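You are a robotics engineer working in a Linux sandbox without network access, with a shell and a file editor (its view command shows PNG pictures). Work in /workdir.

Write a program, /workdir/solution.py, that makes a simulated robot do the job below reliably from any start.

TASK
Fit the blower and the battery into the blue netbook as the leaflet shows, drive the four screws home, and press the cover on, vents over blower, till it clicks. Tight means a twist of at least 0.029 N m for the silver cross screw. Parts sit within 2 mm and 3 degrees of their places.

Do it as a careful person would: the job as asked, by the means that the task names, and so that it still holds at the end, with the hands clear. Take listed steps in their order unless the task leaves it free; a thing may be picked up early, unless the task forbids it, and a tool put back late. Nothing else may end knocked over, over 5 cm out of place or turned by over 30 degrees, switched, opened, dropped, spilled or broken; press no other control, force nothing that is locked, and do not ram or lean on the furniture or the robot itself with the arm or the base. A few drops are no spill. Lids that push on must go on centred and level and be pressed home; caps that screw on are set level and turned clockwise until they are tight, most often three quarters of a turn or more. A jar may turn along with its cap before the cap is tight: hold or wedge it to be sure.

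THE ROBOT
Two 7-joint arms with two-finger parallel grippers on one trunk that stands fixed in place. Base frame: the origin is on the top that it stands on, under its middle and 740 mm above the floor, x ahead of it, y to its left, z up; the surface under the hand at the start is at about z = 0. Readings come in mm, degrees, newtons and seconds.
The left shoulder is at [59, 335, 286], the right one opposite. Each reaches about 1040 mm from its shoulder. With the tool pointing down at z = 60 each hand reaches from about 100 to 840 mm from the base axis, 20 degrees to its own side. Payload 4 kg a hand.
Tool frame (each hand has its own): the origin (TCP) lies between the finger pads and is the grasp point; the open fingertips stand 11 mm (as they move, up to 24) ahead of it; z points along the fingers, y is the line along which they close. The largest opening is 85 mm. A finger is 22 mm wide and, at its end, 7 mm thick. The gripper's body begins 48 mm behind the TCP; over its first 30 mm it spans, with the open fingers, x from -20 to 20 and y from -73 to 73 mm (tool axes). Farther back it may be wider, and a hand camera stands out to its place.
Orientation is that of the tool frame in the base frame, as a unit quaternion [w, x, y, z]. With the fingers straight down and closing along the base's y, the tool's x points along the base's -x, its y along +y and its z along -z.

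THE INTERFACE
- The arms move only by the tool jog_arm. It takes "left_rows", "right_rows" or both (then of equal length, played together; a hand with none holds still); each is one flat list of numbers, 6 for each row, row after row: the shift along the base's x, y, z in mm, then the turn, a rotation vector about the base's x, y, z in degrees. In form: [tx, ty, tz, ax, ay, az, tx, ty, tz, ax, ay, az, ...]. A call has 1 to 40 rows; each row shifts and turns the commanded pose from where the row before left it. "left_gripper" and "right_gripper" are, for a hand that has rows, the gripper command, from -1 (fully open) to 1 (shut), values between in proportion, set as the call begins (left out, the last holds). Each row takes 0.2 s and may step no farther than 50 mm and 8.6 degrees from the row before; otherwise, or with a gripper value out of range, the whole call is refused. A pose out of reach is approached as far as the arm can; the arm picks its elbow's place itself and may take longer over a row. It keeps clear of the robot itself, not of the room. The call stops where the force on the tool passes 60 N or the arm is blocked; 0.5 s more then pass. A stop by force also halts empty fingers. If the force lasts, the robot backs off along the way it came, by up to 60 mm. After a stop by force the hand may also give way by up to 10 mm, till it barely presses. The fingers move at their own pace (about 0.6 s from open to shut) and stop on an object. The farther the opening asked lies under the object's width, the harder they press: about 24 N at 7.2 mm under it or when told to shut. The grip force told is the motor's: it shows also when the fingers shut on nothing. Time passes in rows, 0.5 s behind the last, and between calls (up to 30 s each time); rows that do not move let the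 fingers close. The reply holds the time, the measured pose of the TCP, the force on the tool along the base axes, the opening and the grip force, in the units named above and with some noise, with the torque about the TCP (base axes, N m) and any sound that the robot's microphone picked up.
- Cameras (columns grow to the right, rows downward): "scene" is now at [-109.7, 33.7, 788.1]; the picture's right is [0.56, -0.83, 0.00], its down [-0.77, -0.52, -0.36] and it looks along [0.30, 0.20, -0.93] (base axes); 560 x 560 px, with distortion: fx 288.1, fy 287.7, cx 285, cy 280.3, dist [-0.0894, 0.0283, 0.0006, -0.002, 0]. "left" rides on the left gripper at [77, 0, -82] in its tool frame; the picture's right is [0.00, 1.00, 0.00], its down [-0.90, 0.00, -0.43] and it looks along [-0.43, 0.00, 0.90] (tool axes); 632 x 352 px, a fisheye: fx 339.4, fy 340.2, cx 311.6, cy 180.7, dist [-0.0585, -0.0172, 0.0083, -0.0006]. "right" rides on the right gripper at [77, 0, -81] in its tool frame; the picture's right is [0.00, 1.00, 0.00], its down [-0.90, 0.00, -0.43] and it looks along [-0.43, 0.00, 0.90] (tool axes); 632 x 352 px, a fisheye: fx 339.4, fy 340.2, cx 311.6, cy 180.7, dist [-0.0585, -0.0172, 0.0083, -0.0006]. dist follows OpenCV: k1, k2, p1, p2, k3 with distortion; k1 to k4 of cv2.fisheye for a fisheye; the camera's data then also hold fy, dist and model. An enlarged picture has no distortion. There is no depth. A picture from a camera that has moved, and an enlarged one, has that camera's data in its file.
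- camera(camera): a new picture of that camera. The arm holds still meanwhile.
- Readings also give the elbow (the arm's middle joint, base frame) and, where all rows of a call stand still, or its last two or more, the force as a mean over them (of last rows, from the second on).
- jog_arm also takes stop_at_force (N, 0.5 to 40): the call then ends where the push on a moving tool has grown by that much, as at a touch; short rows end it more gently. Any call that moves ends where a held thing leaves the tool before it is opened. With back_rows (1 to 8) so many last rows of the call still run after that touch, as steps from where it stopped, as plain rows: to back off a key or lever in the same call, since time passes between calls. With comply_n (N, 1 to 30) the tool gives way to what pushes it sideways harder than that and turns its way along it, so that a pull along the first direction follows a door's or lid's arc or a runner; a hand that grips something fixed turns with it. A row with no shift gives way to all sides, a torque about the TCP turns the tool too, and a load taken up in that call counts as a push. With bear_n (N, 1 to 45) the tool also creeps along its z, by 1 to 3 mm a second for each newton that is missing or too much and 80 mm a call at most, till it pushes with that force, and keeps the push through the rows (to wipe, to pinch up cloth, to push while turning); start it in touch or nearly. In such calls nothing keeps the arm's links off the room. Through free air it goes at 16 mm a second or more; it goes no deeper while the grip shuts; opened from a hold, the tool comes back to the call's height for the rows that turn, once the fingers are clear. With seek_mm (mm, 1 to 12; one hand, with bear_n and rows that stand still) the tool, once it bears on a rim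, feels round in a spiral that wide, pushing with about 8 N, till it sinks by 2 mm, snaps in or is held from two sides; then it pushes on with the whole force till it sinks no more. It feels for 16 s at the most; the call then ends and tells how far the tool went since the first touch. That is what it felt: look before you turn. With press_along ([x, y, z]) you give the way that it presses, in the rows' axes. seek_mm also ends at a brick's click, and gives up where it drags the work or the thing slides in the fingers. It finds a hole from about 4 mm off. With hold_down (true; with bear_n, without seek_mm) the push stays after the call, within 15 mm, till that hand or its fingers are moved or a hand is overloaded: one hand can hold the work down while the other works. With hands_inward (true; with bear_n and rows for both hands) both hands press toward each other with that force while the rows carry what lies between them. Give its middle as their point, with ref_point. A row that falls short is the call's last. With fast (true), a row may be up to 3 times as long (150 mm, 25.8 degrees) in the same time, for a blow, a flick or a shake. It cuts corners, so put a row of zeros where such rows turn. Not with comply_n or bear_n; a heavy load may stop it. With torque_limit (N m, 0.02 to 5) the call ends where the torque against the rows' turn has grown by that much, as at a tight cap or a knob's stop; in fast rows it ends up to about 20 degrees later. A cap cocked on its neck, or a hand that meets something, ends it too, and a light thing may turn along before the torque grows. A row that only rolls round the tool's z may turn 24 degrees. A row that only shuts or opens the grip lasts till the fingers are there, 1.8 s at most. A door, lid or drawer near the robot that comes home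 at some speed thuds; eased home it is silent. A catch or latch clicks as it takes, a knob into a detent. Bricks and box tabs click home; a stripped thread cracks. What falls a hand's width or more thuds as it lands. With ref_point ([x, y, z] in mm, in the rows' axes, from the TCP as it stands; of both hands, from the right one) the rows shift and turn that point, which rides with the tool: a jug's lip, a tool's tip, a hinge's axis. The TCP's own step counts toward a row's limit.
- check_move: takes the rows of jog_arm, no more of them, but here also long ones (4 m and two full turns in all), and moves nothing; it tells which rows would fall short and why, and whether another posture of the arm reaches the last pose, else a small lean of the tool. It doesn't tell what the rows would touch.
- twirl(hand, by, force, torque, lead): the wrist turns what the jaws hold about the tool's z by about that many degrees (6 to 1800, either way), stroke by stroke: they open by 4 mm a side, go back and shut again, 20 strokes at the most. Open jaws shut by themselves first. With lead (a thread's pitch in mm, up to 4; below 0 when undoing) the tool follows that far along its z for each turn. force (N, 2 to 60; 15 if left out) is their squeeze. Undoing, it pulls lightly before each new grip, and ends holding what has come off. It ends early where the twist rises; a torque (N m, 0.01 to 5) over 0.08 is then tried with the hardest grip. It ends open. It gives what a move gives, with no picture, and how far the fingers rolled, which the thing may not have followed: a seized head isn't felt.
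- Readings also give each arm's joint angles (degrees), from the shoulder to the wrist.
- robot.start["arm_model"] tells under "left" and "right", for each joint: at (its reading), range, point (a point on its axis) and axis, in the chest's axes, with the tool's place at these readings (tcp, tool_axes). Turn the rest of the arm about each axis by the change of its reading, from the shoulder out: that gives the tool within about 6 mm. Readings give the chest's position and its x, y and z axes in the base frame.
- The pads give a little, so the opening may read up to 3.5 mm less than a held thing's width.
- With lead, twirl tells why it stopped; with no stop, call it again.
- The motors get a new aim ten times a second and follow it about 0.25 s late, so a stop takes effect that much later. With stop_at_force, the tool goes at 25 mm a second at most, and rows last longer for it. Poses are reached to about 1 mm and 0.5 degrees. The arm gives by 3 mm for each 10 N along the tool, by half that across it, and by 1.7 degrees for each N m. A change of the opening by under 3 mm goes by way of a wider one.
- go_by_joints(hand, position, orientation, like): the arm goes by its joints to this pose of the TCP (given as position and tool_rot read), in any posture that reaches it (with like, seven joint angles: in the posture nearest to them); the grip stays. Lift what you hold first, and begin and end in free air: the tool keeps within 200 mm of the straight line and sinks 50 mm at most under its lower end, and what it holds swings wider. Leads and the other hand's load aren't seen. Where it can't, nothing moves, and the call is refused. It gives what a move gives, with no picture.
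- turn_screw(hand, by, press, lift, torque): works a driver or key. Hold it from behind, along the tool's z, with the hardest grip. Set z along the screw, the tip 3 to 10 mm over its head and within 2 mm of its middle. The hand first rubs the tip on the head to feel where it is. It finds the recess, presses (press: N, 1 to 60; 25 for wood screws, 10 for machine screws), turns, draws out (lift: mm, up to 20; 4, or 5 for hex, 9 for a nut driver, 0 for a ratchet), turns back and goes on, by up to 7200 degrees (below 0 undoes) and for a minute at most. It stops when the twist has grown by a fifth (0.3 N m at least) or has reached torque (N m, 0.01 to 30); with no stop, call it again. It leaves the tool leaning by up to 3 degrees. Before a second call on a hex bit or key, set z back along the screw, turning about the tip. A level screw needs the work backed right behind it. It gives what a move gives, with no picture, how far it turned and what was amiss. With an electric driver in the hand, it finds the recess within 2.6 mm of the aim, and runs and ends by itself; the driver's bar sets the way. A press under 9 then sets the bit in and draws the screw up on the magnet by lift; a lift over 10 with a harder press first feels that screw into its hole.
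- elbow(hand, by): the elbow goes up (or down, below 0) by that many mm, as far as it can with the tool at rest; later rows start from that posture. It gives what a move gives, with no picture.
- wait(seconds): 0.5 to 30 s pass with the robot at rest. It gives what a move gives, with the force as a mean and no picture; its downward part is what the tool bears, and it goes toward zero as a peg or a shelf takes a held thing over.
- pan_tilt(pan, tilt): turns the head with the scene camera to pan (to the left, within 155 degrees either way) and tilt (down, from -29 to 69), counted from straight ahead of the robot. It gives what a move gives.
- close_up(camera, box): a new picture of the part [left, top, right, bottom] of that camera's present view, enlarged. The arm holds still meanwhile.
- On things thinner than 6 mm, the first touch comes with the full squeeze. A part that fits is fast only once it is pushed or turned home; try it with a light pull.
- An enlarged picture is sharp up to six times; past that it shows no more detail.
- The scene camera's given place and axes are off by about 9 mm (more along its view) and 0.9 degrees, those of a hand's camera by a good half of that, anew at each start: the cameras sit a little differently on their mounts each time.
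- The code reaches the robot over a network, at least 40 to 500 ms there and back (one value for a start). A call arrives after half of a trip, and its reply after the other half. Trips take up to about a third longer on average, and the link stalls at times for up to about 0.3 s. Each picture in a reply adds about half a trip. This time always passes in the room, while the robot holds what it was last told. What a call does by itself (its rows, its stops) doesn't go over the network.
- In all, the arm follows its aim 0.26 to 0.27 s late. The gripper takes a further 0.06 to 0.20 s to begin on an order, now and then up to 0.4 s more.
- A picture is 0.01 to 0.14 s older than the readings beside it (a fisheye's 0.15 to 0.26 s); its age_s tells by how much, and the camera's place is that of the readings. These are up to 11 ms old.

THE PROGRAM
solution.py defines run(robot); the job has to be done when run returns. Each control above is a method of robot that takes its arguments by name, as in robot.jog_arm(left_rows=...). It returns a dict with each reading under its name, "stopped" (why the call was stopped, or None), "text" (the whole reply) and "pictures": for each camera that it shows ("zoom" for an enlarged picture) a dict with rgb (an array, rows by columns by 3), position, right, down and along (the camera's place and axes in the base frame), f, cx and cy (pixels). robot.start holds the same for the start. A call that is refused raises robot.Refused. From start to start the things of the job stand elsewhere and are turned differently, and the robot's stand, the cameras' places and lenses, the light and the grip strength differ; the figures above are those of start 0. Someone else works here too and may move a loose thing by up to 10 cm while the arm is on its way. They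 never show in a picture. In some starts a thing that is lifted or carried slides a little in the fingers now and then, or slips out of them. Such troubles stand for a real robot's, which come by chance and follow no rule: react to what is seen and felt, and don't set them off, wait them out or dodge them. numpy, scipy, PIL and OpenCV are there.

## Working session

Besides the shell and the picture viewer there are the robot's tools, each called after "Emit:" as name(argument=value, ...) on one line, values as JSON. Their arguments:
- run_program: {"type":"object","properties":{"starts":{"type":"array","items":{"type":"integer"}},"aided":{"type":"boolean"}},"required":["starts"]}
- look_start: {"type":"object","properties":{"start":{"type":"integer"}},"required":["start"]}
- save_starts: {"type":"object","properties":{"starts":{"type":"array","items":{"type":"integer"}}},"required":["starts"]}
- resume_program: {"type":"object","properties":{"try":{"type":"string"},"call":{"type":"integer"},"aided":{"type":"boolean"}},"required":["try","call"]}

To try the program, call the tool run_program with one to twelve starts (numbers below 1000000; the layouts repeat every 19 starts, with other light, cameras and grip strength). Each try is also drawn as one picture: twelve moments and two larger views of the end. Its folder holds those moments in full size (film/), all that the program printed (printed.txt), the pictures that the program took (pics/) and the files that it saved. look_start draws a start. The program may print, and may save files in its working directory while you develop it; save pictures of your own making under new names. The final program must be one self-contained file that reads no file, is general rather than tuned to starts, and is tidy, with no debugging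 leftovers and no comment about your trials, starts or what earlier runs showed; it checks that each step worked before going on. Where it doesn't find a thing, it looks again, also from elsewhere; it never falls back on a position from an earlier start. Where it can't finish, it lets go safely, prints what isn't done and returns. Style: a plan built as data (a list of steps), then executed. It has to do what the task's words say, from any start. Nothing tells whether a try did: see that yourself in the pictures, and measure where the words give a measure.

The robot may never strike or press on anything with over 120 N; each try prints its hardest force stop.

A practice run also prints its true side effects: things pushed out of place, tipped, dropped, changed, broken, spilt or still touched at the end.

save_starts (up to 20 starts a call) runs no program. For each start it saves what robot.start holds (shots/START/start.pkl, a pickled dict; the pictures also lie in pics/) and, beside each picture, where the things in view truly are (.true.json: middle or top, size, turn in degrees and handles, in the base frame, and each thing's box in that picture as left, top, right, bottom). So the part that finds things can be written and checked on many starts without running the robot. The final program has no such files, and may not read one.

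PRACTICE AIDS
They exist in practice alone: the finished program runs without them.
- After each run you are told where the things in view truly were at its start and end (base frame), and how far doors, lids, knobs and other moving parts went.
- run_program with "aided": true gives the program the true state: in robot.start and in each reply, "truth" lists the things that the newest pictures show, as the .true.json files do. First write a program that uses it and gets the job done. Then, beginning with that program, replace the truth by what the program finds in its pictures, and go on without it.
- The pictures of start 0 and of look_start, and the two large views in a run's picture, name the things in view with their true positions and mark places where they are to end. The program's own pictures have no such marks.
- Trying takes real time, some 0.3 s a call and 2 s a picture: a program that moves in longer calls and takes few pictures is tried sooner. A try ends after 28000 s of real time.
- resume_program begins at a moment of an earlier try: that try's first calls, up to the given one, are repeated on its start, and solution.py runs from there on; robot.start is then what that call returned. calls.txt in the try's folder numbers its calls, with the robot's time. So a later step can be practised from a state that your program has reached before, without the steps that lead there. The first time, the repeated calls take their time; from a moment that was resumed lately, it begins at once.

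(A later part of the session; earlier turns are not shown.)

```bash
cd /workdir; cat src/e_arms.py src/f_motion.py
```

```text
# ---------------------------------------------------------------- the robot's body

TRUNK = [box(flat(yaw=yaw), (-47, 47), (-28, 28), (0, 70)) for yaw in (0, 45, 90, 135)] + [
    box(flat(), (-70, 66), (-28, 28), (70, 112)),
    box(frame(turn=(0, -10.7, 0)), (-25, 25), (-25, 25), (100, 800)),
    box(flat(-150, 0, 830), (-90, 90), (-90, 90), (-90, 90))]
PARKED = (0, -25, 0, 45, 0, 60)
FINGER_BALLS = 10


def fingertips(opening):
    """How far the fingertips stand ahead of the TCP."""
    return np.sqrt(57.15 ** 2 - (opening / 2 - 5.4) ** 2) - 32.5


def hand_balls(opening):
    """Balls (x, y, z, radius) in tool axes that fill the hand, the fingers' ends first."""
    tip, y = fingertips(opening), opening / 2
    side = np.array([(-6, y + 3, tip - 5, 5), (6, y + 3, tip - 5, 5), (-4, y + 6, tip - 14, 7), (4, y + 6, tip - 14, 7),
                     (0, y + 7, tip - 26, 11), (0, y + 11, tip - 42, 16), (0, y + 13, tip - 62, 21),
                     (0, y / 2 + 24, -62, 25), (50, 20, -155, 32)])
    middle = [(85, 0, -92, 27), (-40, 0, -92, 26)] + [(0, 0, z, 43) for z in range(-88, -300, -42)]
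    return np.vstack([np.stack([side, side * (1, -1, 1, 1)], 1).reshape(-1, 4), middle])


def hand_outline(opening):
    """Corners of the blocks of the hand that its own camera sees."""
    tip, y = fingertips(opening), opening / 2
    side = [corners((-11.5, 11.5), (y - 0.3, y + 8), (tip - 40, tip + 0.7)),
            corners((-8, 8), (y, y + 17), (tip - 40, tip - 5)),
            corners((-20, 20), (y - 4, y + 30), (tip - 62, tip - 38)),
            np.vstack([corners((-20, 20), (y - 6, y + 34), (tip - 58,)), corners((-20, 20), (4, 75), (-60,))])]
    return side + [block * (1, -1, 1) for block in side] + [corners((-32, 30), (-70, 70), (-72, -50))]


def spin(angles, axis):
    return Rotation.from_rotvec(np.multiply.outer(angles, np.eye(3)[axis])).as_matrix()


class Linkage:
    """An arm as a chain of z and y joints. Postures are rows of seven joint angles."""

    def __init__(self, model, chest):
        points, axes = np.array(model["point"]) + chest, unit(np.array(model["axis"]))
        tcp, self.tool = np.array(model["tcp"]) + chest, np.array(model["tool_axes"]).T
        for joint in reversed(range(7)):
            undo = Rotation.from_rotvec(-np.radians(model["at"][joint]) * axes[joint]).as_matrix()
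            points[joint + 1:] = (points[joint + 1:] - points[joint]) @ undo.T + points[joint]
            axes[joint + 1:] = axes[joint + 1:] @ undo.T
            tcp, self.tool = undo @ (tcp - points[joint]) + points[joint], undo @ self.tool
        self.limits, self.signs = np.array(model["range"], float), np.sign(axes.sum(1))
        self.shoulder = np.r_[points[0, :2], points[1, 2]]
        self.upper, self.fore, self.hand = np.diff([*points[1::2, 2], tcp[2]])

    def forward(self, postures):
        """Elbows, wrists and tool poses."""
        angles = np.radians(np.atleast_2d(postures)) * self.signs
        turns = list(itertools.accumulate((spin(angles[:, j], 2 - j % 2) for j in range(7)), np.matmul))
        elbows = self.shoulder + self.upper * turns[1][..., 2]
        wrists = elbows + self.fore * turns[3][..., 2]
        poses = np.tile(np.eye(4), (len(angles), 1, 1))
        poses[:, :3, :3], poses[:, :3, 3] = turns[6] @ self.tool, wrists + self.hand * turns[6][..., 2]
        return elbows, wrists, poses

    def solve(self, poses, swivels):
        """Elbow-up postures for these poses, with the third joint at `swivels`, and the degrees to spare."""
        poses = np.reshape(poses, (-1, 4, 4))
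        x, y, z = (poses[:, :3, 3] - self.hand * poses[:, :3, 2] - self.shoulder).T
        cosine = (x * x + y * y + z * z - self.upper ** 2 - self.fore ** 2) / (2 * self.upper * self.fore)
        bend, swivel = np.arccos(np.clip(cosine, -1, 1)), np.radians(swivels) * self.signs[2] + 0 * x
        out, aside = self.fore * np.sin(bend) * np.array([np.cos(swivel), np.sin(swivel)])
        ahead = np.sqrt(np.maximum(x * x + y * y - aside ** 2, 0))
        first = [np.arctan2(y, x) - np.arctan2(aside, ahead),
                 np.arctan2(ahead, z) - np.arctan2(out, self.upper + self.fore * np.cos(bend)), swivel, bend]
        forearm = spin(first[0], 2) @ spin(first[1], 1) @ spin(swivel, 2) @ spin(bend, 1)
        rest = forearm.transpose(0, 2, 1) @ poses[:, :3, :3] @ self.tool.T
        way = np.where(rest[:, 0, 2] < 0, -1, 1)
        last = [np.arctan2(way * rest[:, 1, 2], way * rest[:, 0, 2]), way * np.arccos(np.clip(rest[:, 2, 2], -1, 1)),
                np.arctan2(way * rest[:, 2, 1], -way * rest[:, 2, 0])]
        postures = (np.degrees(np.stack(first + last, 1)) * self.signs + 180) % 360 - 180
        spare = np.minimum(postures - self.limits[:, 0], self.limits[:, 1] - postures)
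        spare[:, 3] = np.minimum(4 * spare[:, 3], postures[:, 3] - 8)
        return postures, np.where(ahead > 0, spare.min(1), -99)

    def allows(self, postures):
        return bool(np.all((postures >= self.limits[:, 0] - 1) & (postures <= self.limits[:, 1] + 1)))

    def raised(self, posture, height):
        """The posture with the tool lifted to `height`, and drawn in where the arm is too short for that."""
        _, (wrist,), (pose,) = self.forward(posture)
        lift = height - pose[2, 3]
        if lift < 5:
            return posture
        reach = wrist + (0, 0, lift) - self.shoulder
        most = np.sqrt(max((self.upper + self.fore - 12) ** 2 - reach[2] ** 2, 0))
        inward = reach[:2] * min(0, most / length(reach[:2]) - 1)
        (lifted,), (spare,) = self.solve(flat(*inward, lift) @ pose, posture[2])
        return lifted if spare > 0 and np.abs(lifted - posture).max() < 120 else posture

    def balls(self, postures, tool_balls):
        """Centres and radii of balls that fill the arm: five for the upper arm, five for the forearm, the rest."""
        elbows, wrists, poses = self.forward(postures)
        shares = np.linspace(0.2, 1, 5)[:, None]
        return (np.concatenate([self.shoulder + shares * (elbows - self.shoulder)[:, None],
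                                elbows[:, None] + shares * (wrists - elbows)[:, None],
                                tool_balls[:, :3] @ poses[:, :3, :3].transpose(0, 2, 1) + poses[:, None, :3, 3]], 1),
                np.r_[[52] * 5, [47] * 5, tool_balls[:, 3]])

    def post(self):
        """Centres and radii of balls that fill the arm's fixed part."""
        return np.linspace(self.shoulder * (1, 1, 0.05), self.shoulder, 8), np.full(8, 51.0)


def ball_gaps(centres, radii, others, other_radii):
    return (length(centres[:, :, None] - others) - radii[:, None] - other_radii).min((1, 2))


# ---------------------------------------------------------------- cameras and hands

class Slipped(Trouble):
    """The held thing has left the fingers."""


class Link:
    """The robot with its newest readings."""

    def __init__(self, robot):
        self.robot, self.now, self.heard = robot, robot.start, ""

    def call(self, control, **arguments):
        plain = {name: value.ravel().tolist() if isinstance(value, (np.ndarray, np.generic)) and np.ndim(value)
                 else value for name, value in arguments.items()}
        try:
            reply = getattr(self.robot, control)(**plain)
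        except self.robot.Refused as refusal:
            raise Trouble(f"{control} was refused: {refusal}") from None
        if "left_position" in reply:
            self.now = reply
        self.heard += " ".join(line for line in reply["text"].splitlines() if "heard" in line)
        return reply


class Camera:
    """Takes enlarged pictures of chosen places and marks where the robot hides the view."""

    def __init__(self, link, name, hands):
        self.link, self.name, self.hands = link, name, hands
        self.lens, self.mount = link.robot.start["pictures"][name], np.zeros(6)
        self.carrier, self.aim = None, np.eye(4)

    def look(self, point, radius):
        """A picture of everything within `radius` of the point, or None if the camera doesn't face it."""
        lens, (rows, columns) = self.lens, self.lens["rgb"].shape[:2]
        x, y, z = apply(inverse(self.carrier @ frame(self.mount[:3], self.mount[3:]) @ self.aim), point)
        bearing, width = np.arctan2(np.hypot(x, y), z), np.arctan2(radius, length(np.array([x, y, z])))
        angles = np.clip([bearing, bearing + width, bearing - width], -1.2, 1.2)
        spread = angles if lens["model"] == "fisheye" else np.tan(np.clip(angles, -1, 1))
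        spread = lens["f"] * spread * (1 + lens["dist"][0] * spread ** 2 + lens["dist"][1] * spread ** 4)
        column, row = np.array([lens["cx"], lens["cy"]]) + spread[0] * unit(np.array([x, y]))
        wide = max((spread[1] - spread[2]) / 2, columns / 12)
        if not (-wide / 2 < column < columns + wide / 2 and -wide / 2 < row < rows + wide / 2):
            return None
        wide = min(wide, columns / 2 - 2)
        column, row = np.clip(column, wide, columns - 1 - wide), np.clip(row, 10, rows - 11)
        high = min(wide, row, rows - 1 - row)
        reply = self.link.call("close_up", camera=self.name,
                               box=np.round([column - wide, row - high, column + wide, row + high]).astype(int))
        view = View(reply["pictures"]["zoom"], self.carrier, self.mount)
        self.mark_robot(view)
        return view

    def mark_robot(self, view):
        directions = unit(corners(*[(-1, 0, 1)] * 3)) * 1.12
        for block in TRUNK[:5]:
            view.hide(box_corners(block))
        for low, high in itertools.pairwise(np.linspace(-1, 1, 9) * TRUNK[5].half[2]):
            view.hide(apply(TRUNK[5].pose, corners((-22, 22), (-22, 22), (low, high))))
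        for hand in self.hands.values():
            for centre, radius in zip(*hand.body(with_hand=hand.side != self.name)):
                view.hide(centre + (radius + 4) * directions)
            if hand.side == self.name:
                for block in hand_outline(hand.opening):
                    view.hide(apply(hand.pose, block))


class Head(Camera):
    def face(self, pan, tilt):
        self.link.call("pan_tilt", pan=pan, tilt=tilt)
        picture = self.link.call("camera", camera="scene")["pictures"]["scene"]
        self.carrier = frame(picture["position"])
        self.carrier[:3, :3] = axes_of(picture)


Stance = namedtuple("Stance", "pose posture score")
SWIVELS = (0, -25, 25, -50, 50)
UNFIT, NO_LOAD = -1000.0, np.zeros((0, 4))
DETOURS = np.array([[15, 0, 0, 0, 0, 0, 0], [0, 10, 0, -20, 0, 10, 0], [0, 0, 20, 0, 0, 0, 0], [0, 0, 0, 0, 0, 0, 50]])


class Hand(Camera):
    """An arm, its gripper and its camera. `room` maps names to the boxes that it must keep clear of."""

    def __init__(self, link, side, hands, room):
        super().__init__(link, side, hands)
        self.side, self.room, self.calibrated = side, room, False
        self.linkage = Linkage(link.now["arm_model"][side], np.array(link.now["chest position"]))
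        self.eye = frame(apply(inverse(self.pose), self.lens["position"]))
        self.aim[:3, :3] = self.pose[:3, :3].T @ axes_of(self.lens)
        self.load, self.still = NO_LOAD, False

    def reading(self, name):
        return np.array(self.link.now[f"{self.side}_{name}"], float)

    @property
    def pose(self):
        pose = frame(self.reading("position"))
        pose[:3, :3] = Rotation.from_quat(np.roll(self.reading("tool_rot"), -1)).as_matrix()
        return pose

    @property
    def posture(self):
        return self.reading("joint angles")

    @property
    def opening(self):
        return float(self.reading("opening"))

    def look(self, point, radius):
        if not self.still:
            self.link.call("wait", seconds=0.5)
        self.carrier, self.still = self.pose @ self.eye, True
        return super().look(point, radius)

    def body(self, with_hand=True, parked=False):
        (centres,), radii = self.linkage.balls([*PARKED, 0] if parked else self.posture, hand_balls(self.opening))
        post, post_radii = self.linkage.post()
        count = len(radii) if with_hand else 10
        return np.vstack([post, centres[:count]]), np.r_[post_radii, radii[:count]]

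    # -- planning

    def clearance(self, postures, opening, load=NO_LOAD, touching=(), alone=False):
        """The least gap to anything in each posture.

        The fingers' ends and the load may meet `touching`. If `alone`, the other arm counts as parked.
        """
        own = hand_balls(opening)
        centres, radii = self.linkage.balls(postures, np.vstack([own, load]))
        rest = np.r_[:10, 10 + FINGER_BALLS:10 + len(own)]
        gaps = [ball_gaps(centres[:, 7:], radii[7:], *self.linkage.post()),
                ball_gaps(centres[:, 10:], radii[10:], centres[:, None, :3], radii[:3])]
        gaps += [ball_gaps(centres, radii, *hand.body(parked=alone)) - 15
                 for hand in self.hands.values() if hand is not self]
        for name, blocks in self.room.items():
            tested = rest if name in touching else slice(None)
            gaps += [(box_distance(block, centres[:, tested]) - radii[tested]).min(1) for block in blocks]
        return np.min(gaps, 0)

    def swing(self, roll):
        """How far the third joint goes along when rows roll the tool."""
        return -0.8 * roll * self.linkage.signs[2]

    def stances(self, poses, opening, load=NO_LOAD, touching=(), rise=0.0, rolls=(0,), near=None):
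        """For each pose, the best posture and how good it is, there and `rise` higher.

        `rolls` are turns of the tool about its axis that must be possible too; the elbow swings with them.
        """
        poses = np.reshape(poses, (-1, 4, 4))
        best = [Stance(pose, None, UNFIT) for pose in poses]
        for swivel in SWIVELS:
            postures, spare = self.linkage.solve(poses, swivel)
            alive = np.flatnonzero([room > 2 and stance.score < 30 for room, stance in zip(spare, best)])
            gap = np.full(len(poses), 25.0)
            for lift, roll in itertools.product({0.0, rise}, rolls):
                if len(alive):
                    tried, room = self.linkage.solve(flat(z=lift) @ poses[alive] @ flat(yaw=roll), swivel + self.swing(roll))
                    spare[alive] = np.minimum(spare[alive], room - 99 * (np.abs(tried - postures[alive])[:, 6] > 120))
                    gap[alive] = np.minimum(gap[alive], self.clearance(tried, opening, load, touching, True))
                    alive = alive[(spare[alive] > 2) & (gap[alive] > -3)]
            way = np.abs(postures - (self.posture if near is None else near)).max(1)
            scores = gap + 2 * np.minimum(gap - 6, 0) + np.minimum(spare, 12) - 0.08 * abs(swivel) - 0.02 * way
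            for i in alive:
                if scores[i] > best[i].score:
                    best[i] = Stance(poses[i], postures[i], scores[i])
        return best

    def stance(self, poses, opening, costs=0.0, **demands):
        """The best of these poses after their costs."""
        options = self.stances(poses, opening, **demands)
        scores = np.array([option.score for option in options]) - costs
        return options[scores.argmax()]._replace(score=scores.max())

    def route(self, goal):
        """Postures that lead to `goal` clear of everything, as low as that can be done."""
        start, rng = self.posture, np.random.default_rng(0)
        ends = self.linkage.forward([start, goal])[2][:, :3, 3]
        end_gaps = self.clearance([start, goal], self.opening, self.load)

        def margin(path):
            """By how much the path keeps the gap that is wanted: 20 mm, less near an end that has less."""
            steps = np.vstack([np.linspace(a, b, int(np.abs(b - a).max() / 1.5) + 2) for a, b in itertools.pairwise(path)])
            ways = length(self.linkage.forward(steps)[2][:, None, :3, 3] - ends)
            wanted = np.minimum((end_gaps - 2 + 0.15 * ways).min(1), 20)
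            gaps = self.clearance(steps, self.opening, self.load)
            return (gaps - wanted).min(), (gaps - np.minimum(wanted, 4)).min()

        paths = [[start, self.linkage.raised(start, height), self.linkage.raised(goal, height), goal]
                 for height in ends[:, 2].min() + (0, 25, 50, 85, 130, 180, 250, 350, 450)]
        detours = ([*path[:2], (path[1] + path[2]) / 2 + rng.normal(size=4) @ DETOURS, *path[2:]]
                   for path in paths[1:7] * 25)
        best, most = None, -np.inf
        for path in filter(self.linkage.allows, itertools.chain(paths, detours)):
            spare, safety = margin(path)
            if spare >= 0:
                return path
            if spare > most and safety > -4:
                best, most = path, spare
        if best is None:
            raise Trouble(f"the {self.side} arm has no free way")
        return best

    # -- moving

    def command(self, control, **arguments):
        self.still = False
        reply = self.link.call(control, **arguments)
        if len(self.load) and ("left the tool" in reply["text"] or self.opening < 2.5):
            self.load = NO_LOAD
            raise Slipped("the held thing slipped out of the fingers")
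        return reply

    def hop(self, pose, posture):
        quaternion = np.roll(Rotation.from_matrix(pose[:3, :3]).as_quat(), 1)
        reply = self.command("go_by_joints", hand=self.side, position=pose[:3, 3], orientation=quaternion,
                             like=np.array(posture, float))
        if reply["stopped"] and length(self.pose[:3, 3] - pose[:3, 3]) > 3:
            raise Trouble(f"the {self.side} arm was stopped: {reply['stopped']}")

    def follow(self, path):
        for a, b in itertools.pairwise(path):
            if np.abs(b - a).max() > 0.01:
                for posture in np.linspace(a, b, int(np.abs(b - a)[:6].max() / 45) + 2)[1:]:
                    yield posture

    def travel(self, stance):
        *between, last = [*self.follow(self.route(stance.posture))] or [stance.posture]
        for posture in between:
            self.hop(self.linkage.forward(posture)[2][0], posture)
        self.hop(stance.pose, last)

    def nudge(self, pose):
        """A short and straight move that leaves the elbow where it is."""
        (posture,), _ = self.linkage.solve(pose, self.posture[2])
        self.hop(pose, posture)

    def approach(self, stance, rise):
        """Go to the place `rise` above the stance."""
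        above = flat(z=rise) @ stance.pose
        self.travel(Stance(above, self.linkage.solve(above, stance.posture[2])[0][0], stance.score))

    def settle(self, pose, within=0.6):
        """Move to a pose close by, and aim off by a part of what is missed till it is reached."""
        aim = pose
        for tries in range(3):
            miss = (pose - self.pose)[:3, 3]
            if length(miss * (1, 1, 0.6)) < within and length(turn_of(inverse(pose) @ self.pose)) < within:
                return
            aim = flat(*np.clip(miss, -1, 1) / 2) @ aim if tries else pose
            self.nudge(aim)

    def jog(self, rows, **options):
        return self.command("jog_arm", **{self.side + "_rows": np.array(rows, float)}, **options)

    def lift(self, height):
        self.nudge(flat(z=height) @ self.pose)

    def touch(self, depth, force, step=1.0):
        """Go down by `depth` at most, till something is met. True if it was."""
        count = min(40, int(np.ceil(depth / step)))
        return bool(self.jog([[0, 0, -depth / count, 0, 0, 0]] * count, stop_at_force=force)["stopped"])

    def fingers(self, opening):
        if opening > 0:
            self.load = NO_LOAD
        self.jog([0] * 6, **{self.side + "_gripper": float(np.clip(1 - opening / 42.6, -1, 1))})

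    def face(self, point, distance, slant=0, yaws=range(0, 360, 15), roll=None):
        """Bring the camera `distance` from the point, `slant` degrees from straight above it, with a free view.

        `roll` is an angle wished for the last joint.
        """
        poses, costs = [], []
        for farther, ahead, off, yaw in itertools.product((0, 50, 120), (10, 25), (0, -10, 12, 25), yaws):
            pose = flat(*point, yaw) @ DOWN @ frame(turn=(0, -slant - off, 0)) @ flat(z=-distance - farther)
            poses.append(pose @ frame(turn=(0, ahead, 0)) @ inverse(self.eye))
            costs.append(0.1 * farther + 0.8 * abs(off))
        poses, costs = np.array(poses), np.array(costs)
        rays = np.linspace(point, (poses @ self.eye)[:, :3, 3], 16)[2:]
        blocks = [block for blocks in self.room.values() for block in blocks if box_distance(block, point) > 4]
        blocked = np.min([box_distance(block, rays) for block in blocks], (0, 1)) < 5
        costs += 25 * blocked
        if roll is not None:
            costs += 0.25 * np.abs(self.linkage.solve(poses, 0)[0][:, 6] - roll)
        for most in (5, 15, np.inf):
            tried = np.flatnonzero(costs <= costs.min() + most)
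            stance = self.stance(poses[tried], self.opening, costs[tried], load=self.load)
            if stance.score > 28 - costs.min() - most:
                break
        if stance.posture is None:
            raise Trouble(f"the {self.side} hand can't get a view of {np.round(point[:2])}")
        self.travel(stance)

    def park(self):
        posture = np.r_[PARKED, self.posture[6]]
        if np.abs(posture - self.posture).max() > 12:
            self.travel(Stance(self.linkage.forward(posture)[2][0], posture, 0))
```

```bash
cd /workdir; cat src/g_bench.py
```

```text
# ---------------------------------------------------------------- the things of the job

def hold(point, yaw, lean, width, by_corner=False):
    """The tool's pose in a thing's axes: fingertips no lower than `point`, leaning about the closing line."""
    along = np.clip(lean, -9.5, 9.5) * by_corner
    lift = (11 - abs(along)) * np.sin(np.radians(abs(lean)))
    return flat(*point, yaw) @ DOWN @ frame((0, 0, -lift), (0, lean, 0)) @ frame((along, 0, -fingertips(width)))


def leans(step, most):
    return sorted(range(-most, most + 1, step), key=abs)


class Thing:
    """A thing on the table. `bodies` are the spans of boxes that fill it, `base` is its usual height.

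    It is gripped across `width`. Each of its `holds` is a cost and tool poses that come to the same.
    """

    def __init__(self, name, model, bodies, base=0.0, width=0.0, holds=(), rise=30.0):
        self.name, self.model, self.bodies, self.base = name, model, bodies, base
        self.width, self.holds, self.rise = width, holds, rise
        self.pose, self.seat = None, None

    @property
    def middle(self):
        return apply(self.pose, (0, 0, self.model.level))

    def blocks(self, pose):
        return [box(pose, *spans) for spans in self.bodies]

    def balls(self, pose):
        """Balls that fill the thing at this pose."""
        balls = []
        for block in self.blocks(pose):
            radius = block.half.min()
            stations = [np.linspace(radius - half, half - radius, int((half - radius) / 11) + 2 - (half == radius))
                        for half in block.half]
            balls += [(*centre, radius) for centre in apply(block.pose, corners(*stations))]
        return np.array(balls)


def things_of_the_job():
    ways = range(0, 360, 15)
    return [
        Thing("netbook", NETBOOK, [((-141, 141), (-96, 96), (0, 27))]),
        Thing("blower", BLOWER, [((-36, 36), (-28, 28), (0, 9))], 0, 49,
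              [(0.4 * abs(lean), [hold((0, 17.5, 2.5), yaw, lean, 49)]) for lean in leans(8, 16) for yaw in (90, 270)]),
        Thing("battery", BATTERY, [((-114, 114), (-26, 40), (0, 10))], 12, 52,
              [(0.4 * abs(lean), [hold((0, 0, 1), yaw, lean, 52)]) for lean in leans(10, 20) for yaw in (0, 180)]),
        Thing("cover", COVER, [((-140, 140), (-95, 95), (0, 14))], 16, 10,
              [(0.4 * abs(lean), [hold((0, v, 6.8), yaw, lean, 10)])
               for lean in leans(10, 20) for v in STRIPS for yaw in (0, 180)]),
        Thing("foot", FOOT, [((-30, 30), (-30, 30), (0, 6)), ((-11, 11), (-11, 11), (0, 39))]),
        Thing("screwdriver", DRIVER, [((-8, 8), (-8, 8), (34, 128)), ((-3, 3), (-3, 3), (0, 34))], 6, 21.5,
              [(0, [hold((0, 0, 81.6), yaw, 0, 21) for yaw in ways])], rise=58)]


def new_screw(number):
    return Thing(f"screw {number}", SCREW, [((-3.5, 3.5), (-3.5, 3.5), (0, 12))], 0, 7,
                 [(0.4 * abs(lean), [hold((0, 0, 6), yaw, lean, 7, True) for yaw in range(0, 360, 15)])
                  for lean in leans(10, 30)], rise=25)


WORK_LOW, WORK_HIGH = (-60, -620), (540, 950)


class Bench:
    """The robot at its table, and what it knows of the things there."""

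    def __init__(self, robot):
        self.link, self.hands = Link(robot), {}
        self.room = {"table": [box(flat(), (-2000, 2000), (-2000, 2000), (-100, 0))], "trunk": TRUNK}
        for side in ("right", "left"):
            self.hands[side] = Hand(self.link, side, self.hands, self.room)
        self.head = Head(self.link, "scene", self.hands)
        self.things = {thing.name: thing for thing in things_of_the_job()}
        self.netbook, self.blower, self.battery, self.cover, self.foot, self.driver = self.things.values()
        self.screws, self.numbers = [], itertools.count(1)
        self.overview, self.hand = [], None
        self.driver_stowed, self.driver_yaw = True, 0.0

    def note(self, thing, pose, seat=None):
        """Remember where a thing is. `seat` is its pose in the netbook, once it is fitted there."""
        if thing is self.netbook:
            pose = flat(*pose[:2, 3], 0, yaw_of(pose))
        thing.pose, thing.seat = pose, seat
        self.room[thing.name] = thing.blocks(pose)
        if thing is self.foot and self.driver_stowed:
            self.note(self.driver, flat(*pose[:2, 3], self.driver.base, self.driver_yaw))
        if thing is self.netbook:
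            for part in self.things.values():
                if part.seat is not None:
                    self.note(part, pose @ part.seat, part.seat)

    def note_screw(self, pose):
        """The loose screw at this pose, be it known or new."""
        screw = next((screw for screw in self.screws if apart(screw.pose, pose) < 7), None)
        if screw is None:
            screw = new_screw(next(self.numbers))
            self.screws.append(screw)
        self.note(screw, pose)
        return screw

    def forget(self, screw):
        self.screws.remove(screw)
        self.room.pop(screw.name, None)

    def park(self):
        """Both arms out of the way. One may have to wait for the other."""
        for hand in self.hands.values():
            with contextlib.suppress(Trouble):
                hand.park()
        for hand in self.hands.values():
            hand.park()

    def use(self, hand):
        """Let this hand work, with the other one parked."""
        for other in self.hands.values():
            if other is not hand:
                other.park()
        self.hand = hand
        if not hand.calibrated:
            self.calibrate(hand)
        return hand

    # -- seeing the whole table

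    def survey(self):
        """Pictures of the whole table: from the head, and from each hand where its arm hides the table."""
        self.park()
        self.head.face(0, 69)
        views = [self.head.look((330, y, 0), 400) for y in (0, -620, 620)]
        self.overview = balanced(views + [self.head.look((x, y, 0), 150) for y in range(-560, 841, 280) for x in (85, 365)])
        if "walls" not in self.room:
            self.room.update(surroundings(self.overview, []))
        left_wall = box_corners(self.room["walls"][1])[:, 1].min()
        for side, y in (("left", np.clip(left_wall - 330, 300, 620)), ("right", -460)):
            hand = self.hands[side]
            hand.face((170, y, 0), 450, yaws=(-15, 0, 15, 165, 180, 195))
            self.overview += balanced(hand.look((130, y + dy, 0), radius) for dy, radius in ((0, 330), (-150, 160), (130, 160)))
            hand.park()

    def find_things(self):
        """Find the loose things and all obstacles in the survey's pictures."""
        for thing in (self.blower, self.battery, self.cover, self.foot):
            if thing.seat is None:
                fit = search(thing.model, self.overview, WORK_LOW, WORK_HIGH, thing.base)
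                if fit:
                    self.note(thing, flat(*fit.pose[:2, 3], thing.base, yaw_of(fit.pose)))
        known = [block for thing in self.things.values() for block in self.room.get(thing.name, ())]
        known.append(box(self.netbook.pose, (-165, 165), (-115, 115), (0, 3)))
        self.room.update(surroundings(self.overview, known))
        for screw in list(self.screws):
            self.forget(screw)
        for spot in specks(self.overview, WORK_LOW, WORK_HIGH, known + self.room["clutter"]):
            self.note_screw(flat(*spot))

    def calibrate(self, hand):
        """Learn how the hand's camera sits on its mount, from views of the netbook with the wrist rolled."""
        for _ in range(3):
            views, way = [], -1 if hand.posture[6] < 0 else 1
            for distance, slant, roll in ((200, 20, 120), (290, 0, 40), (190, 25, -40), (230, -15, -120)):
                hand.face(self.netbook.middle, distance, slant, roll=way * roll)
                if not views:
                    self.spot(self.netbook, [hand.look(self.netbook.middle, 290)], 130)
                views.append(hand.look(self.netbook.middle, 190))
            fit = measure(NETBOOK, views, self.netbook.pose, 9, (10, 10, 1, 0, 0, 5), mount=hand.mount)
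            if fit.score > 0.7:
                hand.calibrated = True
                return self.note(self.netbook, fit.pose)
            hand.mount[:] = 0
        raise Trouble(f"the {hand.side} camera's pictures of the netbook don't agree")

    def calibrate_head(self):
        """Correct the head camera so that it sees the netbook where a hand has measured it."""
        views = [view for view in self.overview if view.mount is self.head.mount]
        seen = search(NETBOOK, views, self.netbook.middle[:2] - 40, self.netbook.middle[:2] + 40, 0)
        if seen:
            self.head.mount[:3] += (self.netbook.pose - seen.pose)[:3, 3] @ self.head.carrier[:3, :3]
            measure(NETBOOK, views, self.netbook.pose, 6, np.zeros(6), mount=self.head.mount)

    def look_round(self):
        for hand in self.hands.values():
            with contextlib.suppress(Trouble):
                hand.lift(70)
        self.survey()
        fit = search(NETBOOK, self.overview, WORK_LOW, WORK_HIGH, 0)
        if fit is None:
            raise Trouble("the netbook is not in sight")
        self.note(self.netbook, fit.pose)
        self.use(self.hands["right"])
        self.calibrate_head()
        self.find_things()

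    # -- seeing one thing

    def spot(self, thing, views, margin):
        """Note the thing's pose if the views show it within `margin` of where it was."""
        middle = thing.pose[:2, 3]
        fit = search(thing.model, views, middle - margin, middle + margin, thing.pose[2, 3])
        if fit:
            self.note(thing, fit.pose, thing.seat)
        return bool(fit)

    def view_of(self, thing, margin):
        """A picture from above of the thing and of `margin` round it."""
        radius = thing.model.radius + margin
        least, slant = (260, 20) if thing is self.foot else (170, 0)
        self.hand.face(thing.middle, np.clip(2 * radius - 50, least, 430), slant)
        return self.hand.look(thing.middle, radius)

    def locate(self, thing):
        """Measure the thing from close by, looking farther afield if need be. Gives the picture."""
        for last_try in (False, False, False, True):
            if thing.pose is not None:
                before, view = thing.pose, self.view_of(thing, 25)
                if self.spot(thing, [view], 25):
                    if apart(before, thing.pose) < 20:
                        return view
                    continue
                if self.spot(thing, [self.view_of(thing, 130)], 130):
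                    continue
            if not last_try:
                self.survey()
                self.find_things()
        raise Trouble(f"the {thing.name} is not in sight")

    def locate_screw(self, screw):
        """Measure a screw that stands where one was noted. If there is none, note others that show nearby."""
        for _ in range(2):
            view = self.view_of(screw, 18)
            seen = [head.pose for head in screw_heads([view], screw.middle, 16, screw.pose[2, 3], 3) if is_screw(head)]
            if seen:
                return self.note(screw, min(seen, key=lambda pose: apart(pose, screw.pose))) or view
        view, middle = self.view_of(screw, 130), screw.middle[:2]
        self.forget(screw)
        known = [block for name in (*self.things, "clutter") for block in self.room.get(name, ())]
        for spot in specks([view], middle - 130, middle + 130, known):
            if length(spot - middle) > 12:
                self.note_screw(flat(*spot))
        return None
```

```bash
cd /workdir; cat src/h_handling.py
```

```text
# ---------------------------------------------------------------- picking up and putting down

Grasp = namedtuple("Grasp", "hand hold posture score")
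Held = namedtuple("Held", "thing grip")
FINGER_ROOM = 14
SPIRAL = [(0, 0)] + [(radius * np.cos(angle), radius * np.sin(angle)) for radius, count in ((1, 6), (2, 10))
                     for angle in np.arange(count) * 2 * np.pi / count]


class Handler(Bench):
    """Moves things about. `held` is the thing in the working hand with its pose in the tool's axes."""

    held = None

    def near(self, pose):
        """What the fingers' ends may come close to when they hold a thing at this pose."""
        return ["table"] + [name for name, blocks in self.room.items()
                            if any(box_distance(block, pose[:3, 3]) < 4 for block in blocks)]

    def placing(self, hand, thing, hold, goal, near=None):
        """The stance in which the hand has the thing at the goal. A round thing may be turned."""
        yaws = np.arange(-180, 180, 15) if thing.model.round else np.zeros(1)
        return hand.stance([goal @ flat(yaw=yaw) @ hold for yaw in yaws], thing.width + 8, 0.03 * np.abs(yaws),
                           touching=self.near(goal) + [thing.name], rise=thing.rise, near=near)

    def best_grasp(self, thing, pose, goal, hands=None):
        """The best way to take the thing at `pose` so that the same hand can put it at `goal`, or None."""
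        best = Grasp(None, None, None, UNFIT / 2)
        for hand in sorted(hands or self.hands.values(), key=lambda hand: hand is not self.hand):
            for cost, holds in thing.holds:
                cost += 6 * (hand is not self.hand) + 4 * (not hand.calibrated)
                if best.score > 28 - cost:
                    break
                start = hand.stance(pose @ np.array(holds), thing.width + FINGER_ROOM,
                                    touching=self.near(pose) + [thing.name], rise=thing.rise)
                if start.score - cost > best.score:
                    hold = inverse(pose) @ start.pose
                    score = min(start.score, self.placing(hand, thing, hold, goal, start.posture).score) - cost
                    best = max(best, Grasp(hand, hold, start.posture, score), key=lambda grasp: grasp.score)
        return best if best.hand else None

    def confirm(self, thing, earlier):
        """With the fingers just over the thing: is it still there? If so, measure it in both pictures."""
        if thing.model is SCREW:
            heads = screw_heads([self.hand.look(thing.middle, 12)], thing.middle, 4, thing.pose[2, 3])
            return bool(heads) and heads[0].ring > 0.6
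        target = self.foot if thing is self.driver else thing
        view = self.hand.look(target.middle, target.model.radius + 10)
        fit = fit_lying(target.model, [earlier, view], target.pose, 2)
        if measure(target.model, [view], fit.pose, 1, np.zeros(6)).score < 0.4:
            return False
        self.note(target, fit.pose)
        return True

    def take(self, thing, grasp, view):
        """Grip the thing and lift it. False if it wasn't where the picture showed it."""
        hand = self.hand
        hand.fingers(thing.width + FINGER_ROOM)
        hand.approach(Stance(thing.pose @ grasp.hold, grasp.posture, 0), thing.rise)
        if not self.confirm(thing, view):
            return False
        target = thing.pose @ grasp.hold
        hand.settle(flat(z=thing.rise) @ target, 1.2)
        met = hand.touch(thing.rise - 4, 4, step=3)
        short = (hand.pose - target)[2, 3]
        if not met or short < 4:
            hand.settle(flat(z=met * max(short + 0.7, 0)) @ target, 0.8)
            hand.fingers(0)
            if thing is self.driver and hand.opening > thing.width + 0.4:
                self.regrip_flats()
            if abs(hand.opening - thing.width) < 3:
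                self.lift_off(thing)
                return True
            hand.fingers(thing.width + FINGER_ROOM)
        hand.nudge(flat(z=thing.rise) @ target)
        return False

    def regrip_flats(self):
        """The fingers are on the edges of the driver's eight-sided handle: turn them to its flats."""
        hand = self.hand
        hand.fingers(self.driver.width + FINGER_ROOM)
        hand.settle(hand.pose @ flat(yaw=-22.5 * np.sign(hand.posture[6])))
        hand.fingers(0)

    def lift_off(self, thing):
        grip = inverse(self.hand.pose) @ thing.pose
        grip[1, 3] *= not thing.model.round
        del self.room[thing.name]
        if thing.pose[2, 3] > 10 and "netbook" not in self.near(thing.pose):
            footprint = flat(*thing.pose[:2, 3], 0, yaw_of(thing.pose))
            self.room["clutter"].append(box(footprint, *thing.bodies[0][:2], (0, thing.pose[2, 3])))
        self.hold(thing, grip)
        self.hand.lift(thing.rise)

    def hold(self, thing, grip):
        self.held, self.hand.load = Held(thing, grip), thing.balls(grip)

    @property
    def held_pose(self):
        return self.hand.pose @ self.held.grip

    def carry(self, goal):
        """Bring the held thing over the goal."""
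        thing, grip = self.held
        stance = self.placing(self.hand, thing, inverse(grip), goal)
        if stance.posture is None:
            raise Trouble(f"the {thing.name} can't be brought to its place as it is held")
        self.hand.approach(stance, thing.rise)

    def check_grip(self):
        """Measure how a flat thing sits in the fingers. Gives the picture with the thing marked as hidden."""
        hand, (thing, grip) = self.hand, self.held
        view = hand.look(apply(hand.pose, (0, 0, 30)), 150)
        pivot = hand.pose @ flat(z=fingertips(hand.opening) - 4)
        play = (3, 0.3, 1.5, 3 if thing is self.cover else 0.7, 3, 0.7)
        fit = max((measure(thing.model, [view], self.held_pose, reach, play, pivot) for reach in (2.5, 7)),
                  key=lambda fit: fit.score)
        if fit.score > 0.5:
            self.hold(thing, inverse(hand.pose) @ fit.pose)
        for block in thing.blocks(self.held_pose):
            view.hide(box_corners(block))
        return view

    def hold_at(self, pose):
        """Move the held thing to a pose close by. A round thing stays turned as it is."""
        if self.held.thing.model.round:
            pose = pose @ flat(yaw=yaw_of(inverse(pose) @ self.held_pose))
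        self.hand.settle(pose @ inverse(self.held.grip))

    def feel(self, goal, above, force, below=3):
        """Lower the held thing from `above` over the goal till it meets something. Gives the height that is left."""
        self.hold_at(flat(z=above) @ goal)
        self.hand.touch(above + below, force, step=0.6)
        return (self.held_pose - goal)[2, 3]

    def ease_in(self, goal, above, force, slack, step):
        """Lower the held thing into its seat, trying round about if it rides up. True once it is down."""
        for dx, dy in np.multiply(SPIRAL, step):
            left = self.feel(flat(dx, dy) @ goal, above, force)
            if left < slack:
                return True
            self.hand.lift(2)
            above = left + 2
        return False

    def release(self):
        thing, pose = self.held.thing, self.held_pose
        self.hand.fingers(self.hand.opening + 9)
        self.held = None
        self.note(thing, pose)
        self.hand.lift(thing.rise)

    def free_place(self, thing, suits):
        """A bare place on the table, near the thing, that `suits`."""
        spots = corners(range(40, 480, 20), range(-400, 800, 20), (10,))
        gaps = [box_distance(block, spots) for name, blocks in self.room.items()
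                if name not in ("table", thing.name) for block in blocks]
        gaps += [length(spots[:, :2] - hand.linkage.shoulder[:2]) - 180 for hand in self.hands.values()]
        lack = np.maximum(thing.model.radius + 30 - np.min(gaps, 0), 0)
        places = []
        for spot in spots[np.argsort(20 * lack + length(spots - thing.middle))]:
            if all(length(spot[:2] - place[:2, 3]) > 70 for place in places) and len(places) < 12:
                places.append(flat(*spot[:2], 0, 0 if thing.model.round else yaw_of(thing.pose)))
        for place in filter(suits, places):
            return place
        raise Trouble(f"there is no free place for the {thing.name}")

    def set_down(self, place):
        self.carry(place)
        self.feel(place, 8, 1.5, below=6)
        self.release()

    def move_aside(self, thing, goal):
        """Put the thing on a free place from which it can be brought to `goal`."""
        place = self.free_place(thing, lambda place: apart(place, thing.pose) > 40
                                and self.best_grasp(thing, thing.pose, place) and self.best_grasp(thing, place, goal))
        if self.pick(thing, place, direct=True):
            self.set_down(place)

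    def screw_in_the_way(self, thing, view, goal):
        """A screw that stands on the thing, or so near that the thing can't be gripped."""
        if thing not in (self.blower, self.battery):
            return None
        base = thing.pose[2, 3] + thing.model.level
        for head in filter(is_screw, screw_heads([view], thing.middle, thing.model.radius, base, 6)):
            if min(box_distance(block, apply(head.pose, (0, 0, -3))) for block in thing.blocks(thing.pose)) < 0:
                return self.note_screw(head.pose)
        if self.screws and not self.best_grasp(thing, thing.pose, goal):
            screw = min(self.screws, key=lambda screw: apart(screw.pose, thing.pose))
            return screw if apart(screw.pose, thing.pose) < 70 else None
        return None

    def pick(self, thing, goal, hands=None, direct=False):
        """Take the thing with a hand that can bring it to the goal. False if a screw turns out to be none."""
        for _ in range(6):
            grasp = thing.pose is not None and self.best_grasp(thing, thing.pose, goal, hands)
            self.use(grasp.hand if grasp else self.hand)
            view = (self.locate_screw(thing) if thing.model is SCREW
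                    else self.locate(self.foot if thing is self.driver else thing))
            if view is None:
                return False
            screw = self.screw_in_the_way(thing, view, goal)
            grasp = self.best_grasp(thing, thing.pose, goal, hands)
            if screw:
                self.move_aside(screw, self.netbook.pose @ flat(*HOLES[2], SCREW_SET))
            elif grasp is None and (direct or thing is self.driver):
                raise Trouble(f"the {thing.name} is out of reach")
            elif grasp is None:
                self.move_aside(thing, goal)
            elif grasp.hand is self.hand and self.take(thing, grasp, view):
                return True
        raise Trouble(f"the {thing.name} could not be gripped")
```

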